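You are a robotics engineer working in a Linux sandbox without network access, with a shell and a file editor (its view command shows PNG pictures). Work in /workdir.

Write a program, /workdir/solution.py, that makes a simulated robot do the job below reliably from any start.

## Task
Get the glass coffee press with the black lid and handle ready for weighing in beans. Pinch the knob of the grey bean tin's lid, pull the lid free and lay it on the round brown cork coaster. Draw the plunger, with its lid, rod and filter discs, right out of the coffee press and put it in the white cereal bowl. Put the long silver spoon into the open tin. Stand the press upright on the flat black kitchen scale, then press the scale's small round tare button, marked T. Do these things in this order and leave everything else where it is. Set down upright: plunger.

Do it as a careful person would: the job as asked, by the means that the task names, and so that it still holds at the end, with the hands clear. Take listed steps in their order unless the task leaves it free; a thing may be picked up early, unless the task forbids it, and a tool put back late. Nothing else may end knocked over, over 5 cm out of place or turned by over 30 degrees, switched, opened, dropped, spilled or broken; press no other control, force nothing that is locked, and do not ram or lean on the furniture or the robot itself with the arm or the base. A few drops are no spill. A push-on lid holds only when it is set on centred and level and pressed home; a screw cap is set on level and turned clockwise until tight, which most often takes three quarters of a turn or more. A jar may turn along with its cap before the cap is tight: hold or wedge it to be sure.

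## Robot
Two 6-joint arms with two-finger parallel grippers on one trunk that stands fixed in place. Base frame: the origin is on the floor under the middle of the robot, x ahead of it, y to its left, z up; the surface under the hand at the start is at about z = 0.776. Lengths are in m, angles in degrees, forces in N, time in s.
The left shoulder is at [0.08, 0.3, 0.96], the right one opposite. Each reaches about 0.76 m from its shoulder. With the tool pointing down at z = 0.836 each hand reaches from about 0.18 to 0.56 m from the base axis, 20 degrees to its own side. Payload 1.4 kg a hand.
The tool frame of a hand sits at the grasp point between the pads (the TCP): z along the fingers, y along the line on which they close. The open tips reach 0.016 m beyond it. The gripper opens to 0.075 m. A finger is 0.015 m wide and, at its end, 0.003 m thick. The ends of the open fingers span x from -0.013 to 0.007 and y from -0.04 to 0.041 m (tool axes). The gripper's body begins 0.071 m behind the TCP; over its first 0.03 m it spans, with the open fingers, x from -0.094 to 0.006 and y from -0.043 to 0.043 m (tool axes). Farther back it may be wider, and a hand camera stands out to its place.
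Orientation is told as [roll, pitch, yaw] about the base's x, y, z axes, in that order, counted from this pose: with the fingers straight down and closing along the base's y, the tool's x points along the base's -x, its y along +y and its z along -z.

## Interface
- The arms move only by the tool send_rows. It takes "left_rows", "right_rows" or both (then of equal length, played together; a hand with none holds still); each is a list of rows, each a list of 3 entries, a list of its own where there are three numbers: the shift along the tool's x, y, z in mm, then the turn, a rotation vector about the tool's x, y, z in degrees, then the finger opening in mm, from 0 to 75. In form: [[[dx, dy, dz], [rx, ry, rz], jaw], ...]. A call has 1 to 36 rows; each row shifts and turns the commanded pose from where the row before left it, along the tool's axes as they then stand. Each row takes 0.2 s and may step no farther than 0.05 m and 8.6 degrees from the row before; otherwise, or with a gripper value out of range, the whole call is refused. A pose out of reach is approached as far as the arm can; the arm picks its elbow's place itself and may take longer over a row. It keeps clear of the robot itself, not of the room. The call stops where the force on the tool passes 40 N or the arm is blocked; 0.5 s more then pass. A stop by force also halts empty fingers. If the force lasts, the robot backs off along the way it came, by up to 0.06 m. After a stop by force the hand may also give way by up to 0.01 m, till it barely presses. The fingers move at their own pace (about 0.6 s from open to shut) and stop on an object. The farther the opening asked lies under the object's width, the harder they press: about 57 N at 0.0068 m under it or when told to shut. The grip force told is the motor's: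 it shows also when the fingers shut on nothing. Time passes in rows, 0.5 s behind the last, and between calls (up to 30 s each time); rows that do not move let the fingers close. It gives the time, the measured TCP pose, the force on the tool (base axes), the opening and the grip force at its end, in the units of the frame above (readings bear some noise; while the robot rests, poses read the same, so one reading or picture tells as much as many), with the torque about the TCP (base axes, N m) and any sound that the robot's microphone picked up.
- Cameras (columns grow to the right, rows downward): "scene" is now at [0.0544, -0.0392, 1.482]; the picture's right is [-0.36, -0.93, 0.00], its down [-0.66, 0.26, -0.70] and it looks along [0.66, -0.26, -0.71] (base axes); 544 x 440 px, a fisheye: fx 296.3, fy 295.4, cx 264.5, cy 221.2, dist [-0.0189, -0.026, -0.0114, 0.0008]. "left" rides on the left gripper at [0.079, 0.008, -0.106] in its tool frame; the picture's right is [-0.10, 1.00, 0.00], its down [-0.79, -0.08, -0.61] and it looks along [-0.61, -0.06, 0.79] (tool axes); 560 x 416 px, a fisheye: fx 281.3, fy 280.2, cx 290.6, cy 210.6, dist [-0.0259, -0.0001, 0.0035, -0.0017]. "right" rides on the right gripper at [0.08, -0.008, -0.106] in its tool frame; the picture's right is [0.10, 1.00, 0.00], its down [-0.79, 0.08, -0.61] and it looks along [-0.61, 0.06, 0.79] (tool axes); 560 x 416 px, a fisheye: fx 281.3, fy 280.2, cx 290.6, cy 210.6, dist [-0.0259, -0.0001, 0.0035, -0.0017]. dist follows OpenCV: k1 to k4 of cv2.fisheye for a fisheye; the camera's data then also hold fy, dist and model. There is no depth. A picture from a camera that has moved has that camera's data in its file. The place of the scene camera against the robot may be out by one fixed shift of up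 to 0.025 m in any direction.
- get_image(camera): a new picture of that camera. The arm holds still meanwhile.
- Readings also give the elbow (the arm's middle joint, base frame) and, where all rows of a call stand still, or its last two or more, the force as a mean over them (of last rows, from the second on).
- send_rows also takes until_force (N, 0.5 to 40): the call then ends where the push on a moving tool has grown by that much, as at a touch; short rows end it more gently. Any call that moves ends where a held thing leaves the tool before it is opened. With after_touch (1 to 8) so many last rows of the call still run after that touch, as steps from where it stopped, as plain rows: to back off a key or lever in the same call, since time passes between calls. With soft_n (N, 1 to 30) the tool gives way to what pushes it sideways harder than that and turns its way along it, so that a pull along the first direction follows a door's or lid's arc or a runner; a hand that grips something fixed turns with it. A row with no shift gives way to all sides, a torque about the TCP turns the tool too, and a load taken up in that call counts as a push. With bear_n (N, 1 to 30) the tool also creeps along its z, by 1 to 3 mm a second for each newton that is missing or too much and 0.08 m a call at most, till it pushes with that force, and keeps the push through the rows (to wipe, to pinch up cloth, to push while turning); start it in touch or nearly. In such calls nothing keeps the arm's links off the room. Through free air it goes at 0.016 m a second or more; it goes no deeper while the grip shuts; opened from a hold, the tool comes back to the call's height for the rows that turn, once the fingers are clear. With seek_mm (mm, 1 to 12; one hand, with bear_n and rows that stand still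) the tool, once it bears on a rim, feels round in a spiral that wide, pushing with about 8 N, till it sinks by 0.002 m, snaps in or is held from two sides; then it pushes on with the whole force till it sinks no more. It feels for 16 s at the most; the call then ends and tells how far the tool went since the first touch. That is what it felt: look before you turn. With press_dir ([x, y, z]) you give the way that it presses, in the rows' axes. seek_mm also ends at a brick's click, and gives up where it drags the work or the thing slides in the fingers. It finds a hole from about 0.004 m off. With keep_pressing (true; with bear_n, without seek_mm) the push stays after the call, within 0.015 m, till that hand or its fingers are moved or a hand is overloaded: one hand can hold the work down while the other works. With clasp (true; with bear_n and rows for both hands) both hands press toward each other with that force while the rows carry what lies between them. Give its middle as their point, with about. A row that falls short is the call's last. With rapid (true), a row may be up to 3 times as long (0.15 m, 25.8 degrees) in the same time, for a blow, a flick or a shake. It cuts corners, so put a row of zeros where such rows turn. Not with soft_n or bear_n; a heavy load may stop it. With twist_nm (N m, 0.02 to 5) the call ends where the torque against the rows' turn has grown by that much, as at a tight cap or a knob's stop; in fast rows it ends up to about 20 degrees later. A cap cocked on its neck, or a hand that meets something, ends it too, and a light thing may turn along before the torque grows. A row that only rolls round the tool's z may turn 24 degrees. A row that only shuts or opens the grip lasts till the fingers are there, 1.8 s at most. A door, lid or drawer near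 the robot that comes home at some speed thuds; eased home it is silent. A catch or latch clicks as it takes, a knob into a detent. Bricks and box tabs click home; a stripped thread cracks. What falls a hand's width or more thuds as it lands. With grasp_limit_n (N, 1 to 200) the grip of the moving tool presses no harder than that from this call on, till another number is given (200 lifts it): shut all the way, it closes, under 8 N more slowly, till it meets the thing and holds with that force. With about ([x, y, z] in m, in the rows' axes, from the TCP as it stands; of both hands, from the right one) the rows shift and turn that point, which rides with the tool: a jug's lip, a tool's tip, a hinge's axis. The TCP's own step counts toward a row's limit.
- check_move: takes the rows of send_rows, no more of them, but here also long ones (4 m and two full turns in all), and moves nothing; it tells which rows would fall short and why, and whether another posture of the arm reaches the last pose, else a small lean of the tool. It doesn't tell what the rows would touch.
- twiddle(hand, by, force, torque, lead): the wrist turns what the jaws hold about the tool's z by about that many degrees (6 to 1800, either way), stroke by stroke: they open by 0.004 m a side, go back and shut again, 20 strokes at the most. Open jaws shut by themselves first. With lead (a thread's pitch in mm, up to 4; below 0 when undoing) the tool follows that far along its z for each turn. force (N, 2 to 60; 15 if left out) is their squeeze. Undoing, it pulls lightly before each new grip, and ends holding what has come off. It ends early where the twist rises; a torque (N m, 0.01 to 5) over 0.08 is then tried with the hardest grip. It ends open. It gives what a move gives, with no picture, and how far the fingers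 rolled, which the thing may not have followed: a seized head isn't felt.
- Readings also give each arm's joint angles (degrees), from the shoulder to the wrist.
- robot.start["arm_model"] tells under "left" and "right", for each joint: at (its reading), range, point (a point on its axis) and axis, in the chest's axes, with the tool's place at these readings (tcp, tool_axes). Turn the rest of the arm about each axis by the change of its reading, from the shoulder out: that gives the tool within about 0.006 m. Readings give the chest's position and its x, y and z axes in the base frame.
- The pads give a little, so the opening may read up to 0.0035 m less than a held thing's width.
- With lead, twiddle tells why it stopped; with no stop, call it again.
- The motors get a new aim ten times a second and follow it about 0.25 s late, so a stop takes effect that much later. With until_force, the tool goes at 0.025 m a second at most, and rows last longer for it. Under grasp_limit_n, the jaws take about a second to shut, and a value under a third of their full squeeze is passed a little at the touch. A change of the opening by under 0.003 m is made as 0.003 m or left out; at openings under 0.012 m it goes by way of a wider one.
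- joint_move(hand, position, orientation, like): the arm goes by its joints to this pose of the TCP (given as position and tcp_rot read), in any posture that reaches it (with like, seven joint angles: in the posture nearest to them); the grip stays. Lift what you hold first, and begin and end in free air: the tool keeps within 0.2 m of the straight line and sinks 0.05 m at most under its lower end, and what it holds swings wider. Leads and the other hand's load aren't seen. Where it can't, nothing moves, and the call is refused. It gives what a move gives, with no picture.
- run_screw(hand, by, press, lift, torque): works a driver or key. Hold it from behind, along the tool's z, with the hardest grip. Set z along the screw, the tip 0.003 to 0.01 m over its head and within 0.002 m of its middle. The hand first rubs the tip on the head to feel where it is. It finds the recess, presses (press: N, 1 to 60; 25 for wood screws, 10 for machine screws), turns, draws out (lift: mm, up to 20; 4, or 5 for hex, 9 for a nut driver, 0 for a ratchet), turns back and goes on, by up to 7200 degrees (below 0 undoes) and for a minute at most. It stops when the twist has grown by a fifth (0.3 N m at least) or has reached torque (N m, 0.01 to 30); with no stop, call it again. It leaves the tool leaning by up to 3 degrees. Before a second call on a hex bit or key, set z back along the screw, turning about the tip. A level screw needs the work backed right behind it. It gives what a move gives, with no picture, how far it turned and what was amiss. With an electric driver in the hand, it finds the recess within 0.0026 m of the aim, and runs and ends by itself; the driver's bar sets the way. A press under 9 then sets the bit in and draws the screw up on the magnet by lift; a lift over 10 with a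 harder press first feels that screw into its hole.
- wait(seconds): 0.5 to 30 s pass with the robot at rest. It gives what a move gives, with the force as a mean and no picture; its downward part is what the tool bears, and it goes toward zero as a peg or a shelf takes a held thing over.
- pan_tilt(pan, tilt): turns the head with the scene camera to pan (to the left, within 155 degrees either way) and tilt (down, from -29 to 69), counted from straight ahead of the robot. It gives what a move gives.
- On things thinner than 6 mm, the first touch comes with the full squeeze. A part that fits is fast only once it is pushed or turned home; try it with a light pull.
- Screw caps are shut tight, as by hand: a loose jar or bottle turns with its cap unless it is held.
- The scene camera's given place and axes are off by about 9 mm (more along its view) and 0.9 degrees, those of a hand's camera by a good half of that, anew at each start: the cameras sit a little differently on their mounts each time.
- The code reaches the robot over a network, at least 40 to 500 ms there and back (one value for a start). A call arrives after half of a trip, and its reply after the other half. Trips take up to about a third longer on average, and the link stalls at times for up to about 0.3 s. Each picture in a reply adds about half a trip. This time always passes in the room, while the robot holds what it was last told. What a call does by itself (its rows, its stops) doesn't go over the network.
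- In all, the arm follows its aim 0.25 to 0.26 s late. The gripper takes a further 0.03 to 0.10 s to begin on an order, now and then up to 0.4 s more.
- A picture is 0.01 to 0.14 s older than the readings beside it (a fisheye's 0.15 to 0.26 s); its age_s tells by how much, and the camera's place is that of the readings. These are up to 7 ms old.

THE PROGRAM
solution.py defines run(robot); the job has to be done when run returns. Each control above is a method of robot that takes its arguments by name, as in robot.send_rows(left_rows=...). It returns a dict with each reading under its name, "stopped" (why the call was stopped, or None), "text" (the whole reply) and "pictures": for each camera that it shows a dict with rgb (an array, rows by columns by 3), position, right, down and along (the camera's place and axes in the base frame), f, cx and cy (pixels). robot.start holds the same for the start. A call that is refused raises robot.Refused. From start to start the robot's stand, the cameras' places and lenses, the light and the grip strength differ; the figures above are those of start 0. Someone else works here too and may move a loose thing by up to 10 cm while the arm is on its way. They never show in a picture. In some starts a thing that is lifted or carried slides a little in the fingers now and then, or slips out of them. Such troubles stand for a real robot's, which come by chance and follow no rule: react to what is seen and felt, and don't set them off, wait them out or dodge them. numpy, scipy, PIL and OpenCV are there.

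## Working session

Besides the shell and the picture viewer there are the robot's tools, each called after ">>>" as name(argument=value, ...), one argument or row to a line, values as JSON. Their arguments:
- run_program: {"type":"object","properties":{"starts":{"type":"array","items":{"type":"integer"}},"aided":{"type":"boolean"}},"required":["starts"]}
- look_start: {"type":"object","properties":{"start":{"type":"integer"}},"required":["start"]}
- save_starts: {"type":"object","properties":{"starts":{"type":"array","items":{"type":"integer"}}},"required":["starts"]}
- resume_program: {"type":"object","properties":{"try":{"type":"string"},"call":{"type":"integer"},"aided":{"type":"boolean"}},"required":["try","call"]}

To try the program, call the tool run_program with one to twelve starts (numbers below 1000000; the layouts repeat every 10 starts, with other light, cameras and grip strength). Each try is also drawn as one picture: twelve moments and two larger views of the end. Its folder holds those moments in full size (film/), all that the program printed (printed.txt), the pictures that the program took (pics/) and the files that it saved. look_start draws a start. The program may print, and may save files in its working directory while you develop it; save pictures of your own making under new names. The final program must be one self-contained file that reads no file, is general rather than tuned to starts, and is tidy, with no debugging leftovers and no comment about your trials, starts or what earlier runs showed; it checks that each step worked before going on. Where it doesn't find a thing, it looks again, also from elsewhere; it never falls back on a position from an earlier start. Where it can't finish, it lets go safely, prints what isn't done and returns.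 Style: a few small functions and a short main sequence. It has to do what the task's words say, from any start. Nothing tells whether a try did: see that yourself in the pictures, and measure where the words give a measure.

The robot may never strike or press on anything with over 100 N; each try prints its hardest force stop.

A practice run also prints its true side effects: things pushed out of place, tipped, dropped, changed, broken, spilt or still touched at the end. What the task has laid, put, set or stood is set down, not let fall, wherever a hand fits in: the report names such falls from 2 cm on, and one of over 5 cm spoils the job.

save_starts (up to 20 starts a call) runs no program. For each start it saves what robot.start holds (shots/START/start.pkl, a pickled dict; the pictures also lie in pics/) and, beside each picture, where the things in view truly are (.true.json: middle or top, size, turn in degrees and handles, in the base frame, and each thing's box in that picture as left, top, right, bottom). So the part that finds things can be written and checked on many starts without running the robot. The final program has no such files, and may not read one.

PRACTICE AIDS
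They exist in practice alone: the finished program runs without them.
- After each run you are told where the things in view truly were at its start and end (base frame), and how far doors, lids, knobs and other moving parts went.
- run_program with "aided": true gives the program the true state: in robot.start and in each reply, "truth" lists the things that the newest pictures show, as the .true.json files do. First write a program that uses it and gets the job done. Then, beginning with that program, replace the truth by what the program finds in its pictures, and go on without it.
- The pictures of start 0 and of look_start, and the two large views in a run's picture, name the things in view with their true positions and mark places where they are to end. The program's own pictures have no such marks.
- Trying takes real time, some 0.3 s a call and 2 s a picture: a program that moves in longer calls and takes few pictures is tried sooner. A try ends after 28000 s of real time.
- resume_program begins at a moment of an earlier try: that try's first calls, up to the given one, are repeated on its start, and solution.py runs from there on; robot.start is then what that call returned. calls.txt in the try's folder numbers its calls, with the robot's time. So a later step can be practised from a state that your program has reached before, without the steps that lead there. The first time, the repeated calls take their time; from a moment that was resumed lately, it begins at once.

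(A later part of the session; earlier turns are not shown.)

View /workdir/tmp/m.png

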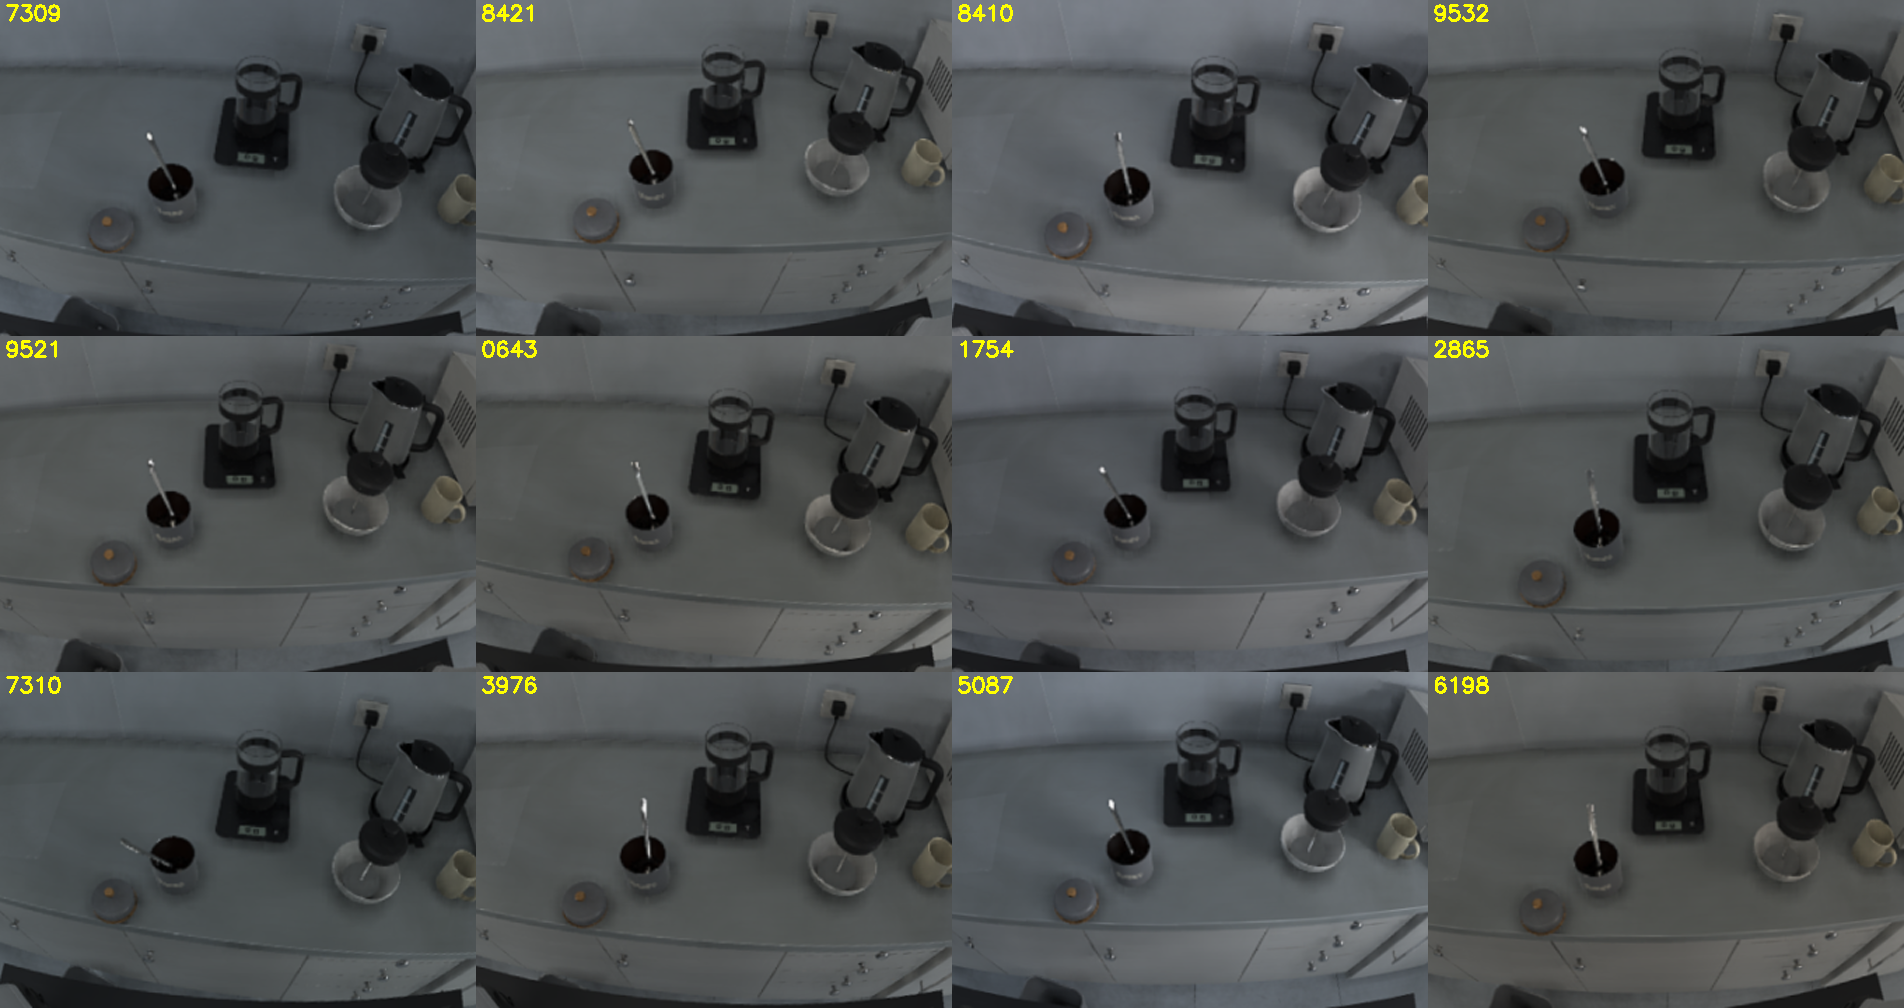

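```bash
cd /workdir && python - <<'E'
import cv2,numpy as np
a=[('068_start40643','094_scene'),('068_start40643','101_right'),('068_start40643','144_scene'),('067_start605','103_left'),('067_start605','118_left'),('067_start605','126_left')]
ims=[]
for d,n in a:
    im=cv2.imread(f'runs/{d}/pics/{n}.png')
    if 'scene' in n: im=im[140:348,170:450]
    im=cv2.resize(im,(560,416)); cv2.putText(im,d[9:]+' '+n,(5,20),0,.7,(0,255,255),2); ims.append(im)
cv2.imwrite('tmp/m.png',np.vstack([np.hstack(ims[:3]),np.hstack(ims[3:])]))
E
sed -n 72,95p runs/068_start40643/calls.txt | tr '\n' ';'; cmp solution.py tmp/solution_v4.py
```

```text
72 156.6 s joint_move;73 157.9 s pan_tilt;74 158.2 s get_image;75 160.1 s send_rows;76 162.0 s joint_move;77 165.3 s send_rows;78 165.6 s get_image;79 168.6 s send_rows;80 168.9 s get_image;81 172.2 s send_rows;82 175.8 s send_rows;83 177.4 s send_rows;84 178.7 s send_rows;85 185.8 s send_rows;86 187.4 s send_rows;87 187.7 s get_image;88 193.7 s send_rows;89 194.0 s get_image;90 194.6 s get_image;91 196.4 s send_rows;92 198.7 s send_rows;93 201.1 s send_rows;94 202.7 s send_rows;95 204.3 s send_rows;
```

View /workdir/tmp/m.png

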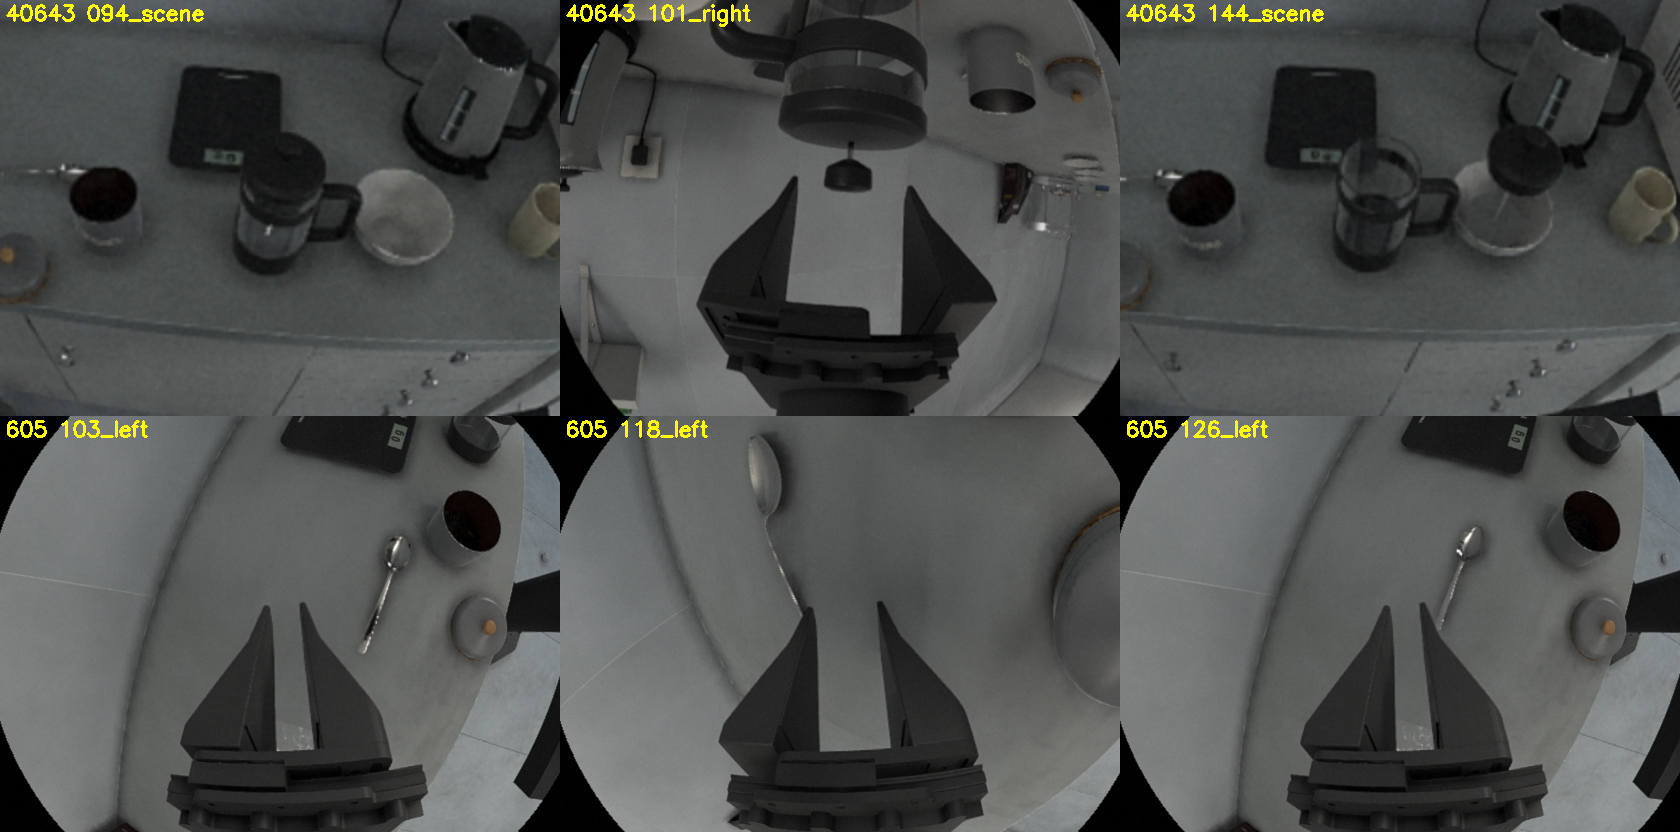

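>>> run_program(
  starts=[12,27,103],
  aided=true,
)

```text
start 12: the program ran to its end; ended at 388 s after 174 calls; force stops 0; side effects: none; picture: runs/069_start12/film.png
truly, at the start (base frame, m): bean tin middle [0.252, 0.597, 0.828], turned -4.0 degrees; plunger middle [0.471, 0.58, 0.906], turned -4.0 degrees; cereal bowl middle [0.653, 0.597, 0.817], turned -4.0 degrees; spoon middle [0.129, 0.687, 0.792], turned -4.0 degrees; coffee press middle [0.498, 0.578, 0.869], turned -4.0 degrees; kitchen scale pan top [0.42, 0.823, 0.801], turned -4.0 degrees; kitchen scale tare button middle [0.467, 0.715, 0.802], slid to -0.0 (shut 0.0, open 0.002); lid middle [0.252, 0.597, 0.881], turned -4.0 degrees; coaster middle [0.126, 0.522, 0.786], turned -4.0 degrees; kitchen scale middle [0.418, 0.805, 0.792], turned -4.0 degrees
truly, at the end (base frame, m): bean tin middle [0.253, 0.597, 0.828], turned -5.0 degrees; plunger middle [0.654, 0.595, 0.899], turned -8.0 degrees; cereal bowl middle [0.653, 0.597, 0.817], turned -4.0 degrees; spoon middle [0.251, 0.624, 0.857], turned -71.0 degrees; coffee press middle [0.445, 0.82, 0.887], turned -11.0 degrees; kitchen scale pan top [0.42, 0.823, 0.801], turned -4.0 degrees; kitchen scale tare button middle [0.467, 0.715, 0.802], slid to -0.0 (shut 0.0, open 0.002); kitchen scale middle [0.418, 0.805, 0.792], turned -4.0 degrees
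truly, parts that move: kitchen scale tare button slides from 0 (shut) to 2 (open) mm: -0 at the start, -0 to 2 on the way, -0 at the end; kettle switch turns from 0 (shut) to 14 (open) degrees: 0 at the start, 0 to 0 on the way, 0 at the end; kettle lid turns from 0 (shut) to 82 (open) degrees: -0 at the start, -0 to -0 on the way, -0 at the end; top cutlery unit drawer slides from 0 (shut) to 437 (open) mm: 0 at the start, 0 to 0 on the way, 0 at the end; second cutlery unit drawer slides from 0 (shut) to 437 (open) mm: 0 at the start, 0 to 0 on the way, 0 at the end

start 27: the program ran to its end; ended at 509 s after 265 calls; force stops 0; side effects: none; picture: runs/069_start27/film.png
truly, at the start (base frame, m): bean tin middle [0.539, -0.299, 0.827], turned -133.0 degrees; plunger middle [0.389, -0.459, 0.905], turned -133.0 degrees; cereal bowl middle [0.288, -0.611, 0.816], turned -133.0 degrees; spoon middle [0.686, -0.258, 0.791], turned -133.0 degrees; coffee press middle [0.371, -0.479, 0.868], turned -133.0 degrees; kitchen scale pan top [0.611, -0.571, 0.8], turned -133.0 degrees; kitchen scale tare button middle [0.497, -0.54, 0.801], slid to -0.0 (shut 0.0, open 0.002); mug middle [0.118, -0.794, 0.829], turned 167.0 degrees; kettle switch middle [0.262, -0.795, 0.82], turned to 0.0 degrees (shut 0.0, open 14.0); top cutlery unit drawer middle [0.241, -0.763, 0.662], slid to 0.0 (shut 0.0, open 0.437); kettle middle [0.327, -0.87, 0.896], turned -153.0 degrees; kettle base middle [0.355, -0.856, 0.793], turned -153.0 degrees; kettle lid middle [0.353, -0.858, 0.996], turned to -0.0 degrees (shut 0.0, open 82.0); mug middle [-0.054, -0.891, 0.829], turned -133.0 degrees; second cutlery unit drawer middle [0.241, -0.763, 0.533], slid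 to 0.0 (shut 0.0, open 0.437); kitchen scale middle [0.598, -0.558, 0.791], turned -133.0 degrees
truly, at the end (base frame, m): bean tin middle [0.539, -0.299, 0.827], turned -133.0 degrees; plunger middle [0.29, -0.613, 0.898], turned -162.0 degrees; cereal bowl middle [0.288, -0.611, 0.816], turned -133.0 degrees; spoon middle [0.53, -0.27, 0.859], turned -85.0 degrees; coffee press middle [0.601, -0.59, 0.886], turned -131.0 degrees; kitchen scale pan top [0.611, -0.571, 0.8], turned -133.0 degrees; kitchen scale tare button middle [0.497, -0.54, 0.801], slid to -0.0 (shut 0.0, open 0.002); kettle lid middle [0.353, -0.858, 0.996], turned to -0.0 degrees (shut 0.0, open 82.0); kettle switch middle [0.262, -0.795, 0.82], turned to 0.0 degrees (shut 0.0, open 14.0); mug middle [0.118, -0.794, 0.829], turned 167.0 degrees; kettle middle [0.327, -0.87, 0.896], turned -153.0 degrees
truly, parts that move: kitchen scale tare button slides from 0 (shut) to 2 (open) mm: -0 at the start, -0 to 2 on the way, -0 at the end; kettle switch turns from 0 (shut) to 14 (open) degrees: 0 at the start, 0 to 0 on the way, 0 at the end; top cutlery unit drawer slides from 0 (shut) to 437 (open) mm: 0 at the start, 0 to 0 on the way, 0 at the end; kettle lid turns from 0 (shut) to 82 (open) degrees: -0 at the start, -0 to -0 on the way, -0 at the end; second cutlery unit drawer slides from 0 (shut) to 437 (open) mm: 0 at the start, 0 to 0 on the way, 0 at the end; dry goods cupboard door turns from 0 (shut) to 90 (open) degrees: 0 at the start, 0 to 0 on the way, 0 at the end; coffee stock cupboard door turns from 0 (shut) to 90 (open) degrees: 0 at the start, 0 to 0 on the way, 0 at the end

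start 103: the program ran to its end; ended at 472 s after 227 calls; force stops 0; side effects: none; picture: runs/069_start103/film.png
truly, at the start (base frame, m): bean tin middle [0.491, 0.282, 0.826], turned -51.0 degrees; plunger middle [0.631, 0.112, 0.905], turned -51.0 degrees; cereal bowl middle [0.768, -0.008, 0.815], turned -51.0 degrees; spoon middle [0.471, 0.434, 0.79], turned -51.0 degrees; coffee press middle [0.648, 0.092, 0.868], turned -51.0 degrees; kitchen scale pan top [0.77, 0.317, 0.799], turned -51.0 degrees; kitchen scale tare button middle [0.725, 0.209, 0.8], slid to -0.0 (shut 0.0, open 0.002); clear plastic bag middle [0.232, 0.755, 0.782], its own corners [[0.028, 0.772, 0.783], [0.263, 0.548, 0.783], [0.441, 0.734, 0.784], [0.206, 0.959, 0.783]], 100% lying open; coaster middle [0.349, 0.321, 0.784], turned -51.0 degrees; saucer middle [0.011, 0.917, 0.792], turned 29.0 degrees; lid middle [0.491, 0.282, 0.879], turned -51.0 degrees
truly, at the end (base frame, m): bean tin middle [0.491, 0.282, 0.826], turned -51.0 degrees; plunger middle [0.767, -0.009, 0.898], turned -69.0 degrees; cereal bowl middle [0.768, -0.008, 0.815], turned -51.0 degrees; spoon middle [0.507, 0.305, 0.857], turned -122.0 degrees; coffee press middle [0.781, 0.296, 0.886], turned -90.0 degrees; kitchen scale pan top [0.77, 0.317, 0.799], turned -51.0 degrees; kitchen scale tare button middle [0.725, 0.209, 0.8], slid to -0.0 (shut 0.0, open 0.002); lid middle [0.352, 0.322, 0.809], turned -40.0 degrees; coaster middle [0.35, 0.321, 0.784], turned -50.0 degrees; clear plastic bag middle [0.232, 0.755, 0.782], its own corners [[0.028, 0.772, 0.783], [0.263, 0.548, 0.783], [0.441, 0.734, 0.784], [0.206, 0.959, 0.783]], 100% lying open
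truly, parts that move: kitchen scale tare button slides from 0 (shut) to 2 (open) mm: -0 at the start, -0 to 2 on the way, -0 at the end; kettle switch turns from 0 (shut) to 14 (open) degrees: 0 at the start, 0 to 0 on the way, 0 at the end; kettle lid turns from 0 (shut) to 82 (open) degrees: -0 at the start, -0 to -0 on the way, -0 at the end; top cutlery unit drawer slides from 0 (shut) to 437 (open) mm: 0 at the start, 0 to 0 on the way, 0 at the end; second cutlery unit drawer slides from 0 (shut) to 437 (open) mm: 0 at the start, 0 to 0 on the way, 0 at the end
```

```bash
cd /workdir && cat runs/069_*/printed.txt; python - <<'E'
import cv2,numpy as np,glob
a=[f'runs/068_start40643/pics/{n}.png' for n in('069_right','072_scene','109_right')]+[sorted(glob.glob(f'runs/069_start{s}/film/*'))[-1] for s in(12,27,103)]
ims=[]
for f in a:
    im=cv2.imread(f)
    if 'film' in f: im=im[70:330,140:500]
    im=cv2.resize(im,(480,356)); cv2.putText(im,f[14:-4],(5,20),0,.6,(0,255,255),2); ims.append(im)
cv2.imwrite('tmp/m.png',np.vstack([np.hstack(ims[:3]),np.hstack(ims[3:])]))
E
cmp solution.py tmp/solution_v4.py && grep -n '#' solution.py | grep -v -- '-----' | cut -c1-140; python -m pyflakes solution.py 2>&1 | head -3
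```

```text
163:# The lid and the plunger have their origin in the knob, all other things in the middle of their foot.
729:DETOURS = [(0, 0.045), (0.04, 0), (0.06, 0.02), (0.08, 0), (0.12, 0.02), (0.14, 0), (0.22, 0)]  # up and back
788:        berth = 0.01 if self.world.riders(self.hand) else 0.03  # a load is carried low
808:    grips: list      # (cost, the tool's pose on the thing)
809:    seats: list      # (cost, the thing's pose on its place)
810:    opening: int     # mm, before and after the grip
811:    widths: tuple    # least and most opening (m) of a good grip
812:    rise: float      # lift that frees the thing
813:    hover: float     # height from which it is lowered
814:    weight: float    # N
815:    leeway: float    # how far from a seat it may end
816:    slant: float = 0.0  # how much it advances along its x as it is lowered
874:STIFFNESS = np.array([80, 80, 80, 10.5, 10.5, 10.5])  # N m for each radian that a joint gives way
875:FRICTION = np.radians([0.22, 0.6, 0.45, 0.55, 0.35, 0.35])  # how far a joint trails its aim
876:SLOW, STEADY, BRISK = 0.007, 0.018, 0.035  # m a row
878:PEERING = np.radians([45, 35, 80, 55, 100])  # all joints but the first, with the hand's camera looking straight down
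1065:# Leaning fingers get the spoon's handle by its flat faces; held by its edges, it may swing down.
1161:AWKWARD = 7.5  # cost of a grip at the edge of the arm's reach
1162:GENTLE = 6  # N; under this squeeze the fingers close slowly
1163:GIVE = 0.004  # how much closer than planned the hand may come to things once it has had a good look
1164:DEPTH_OFFSET = 0.004  # along the fingers, from the held plunger's fitted outline to its axis
python3.13: No module named pyflakes
```

View /workdir/tmp/m.png

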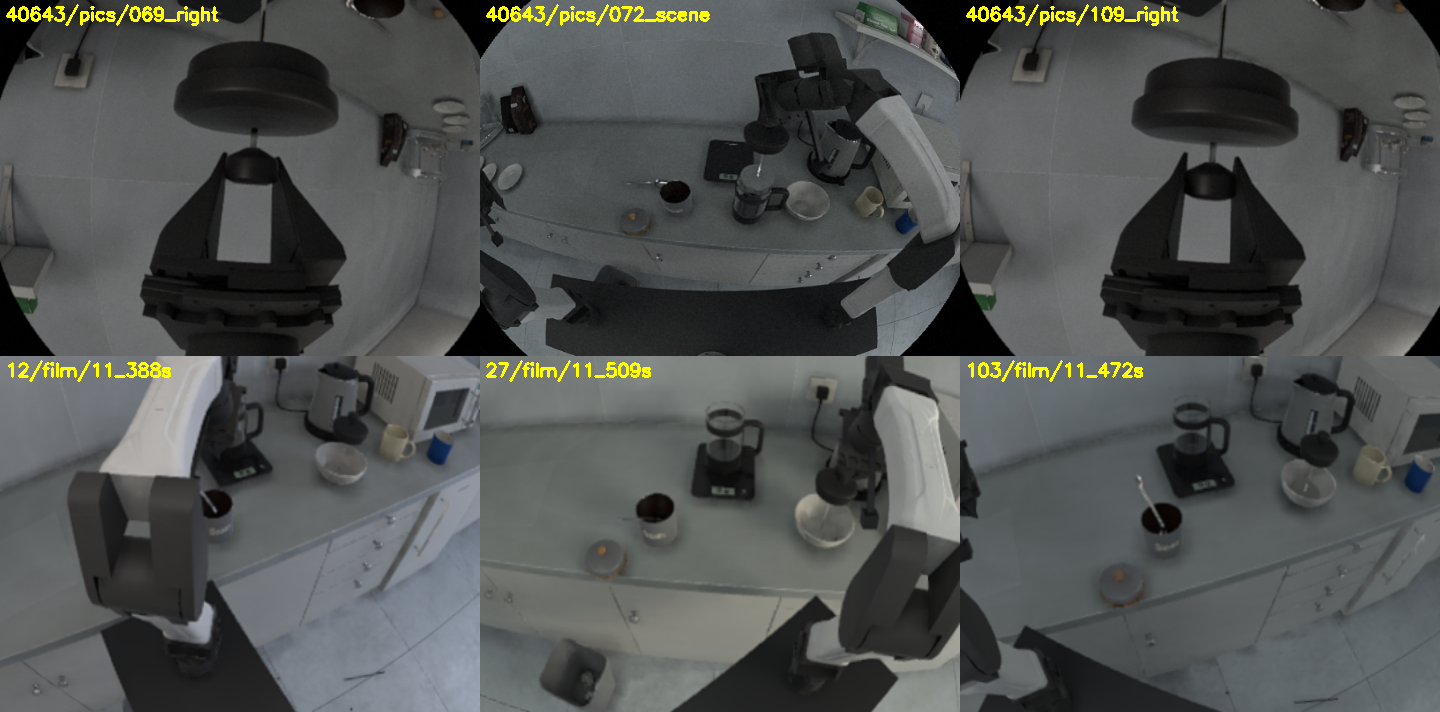

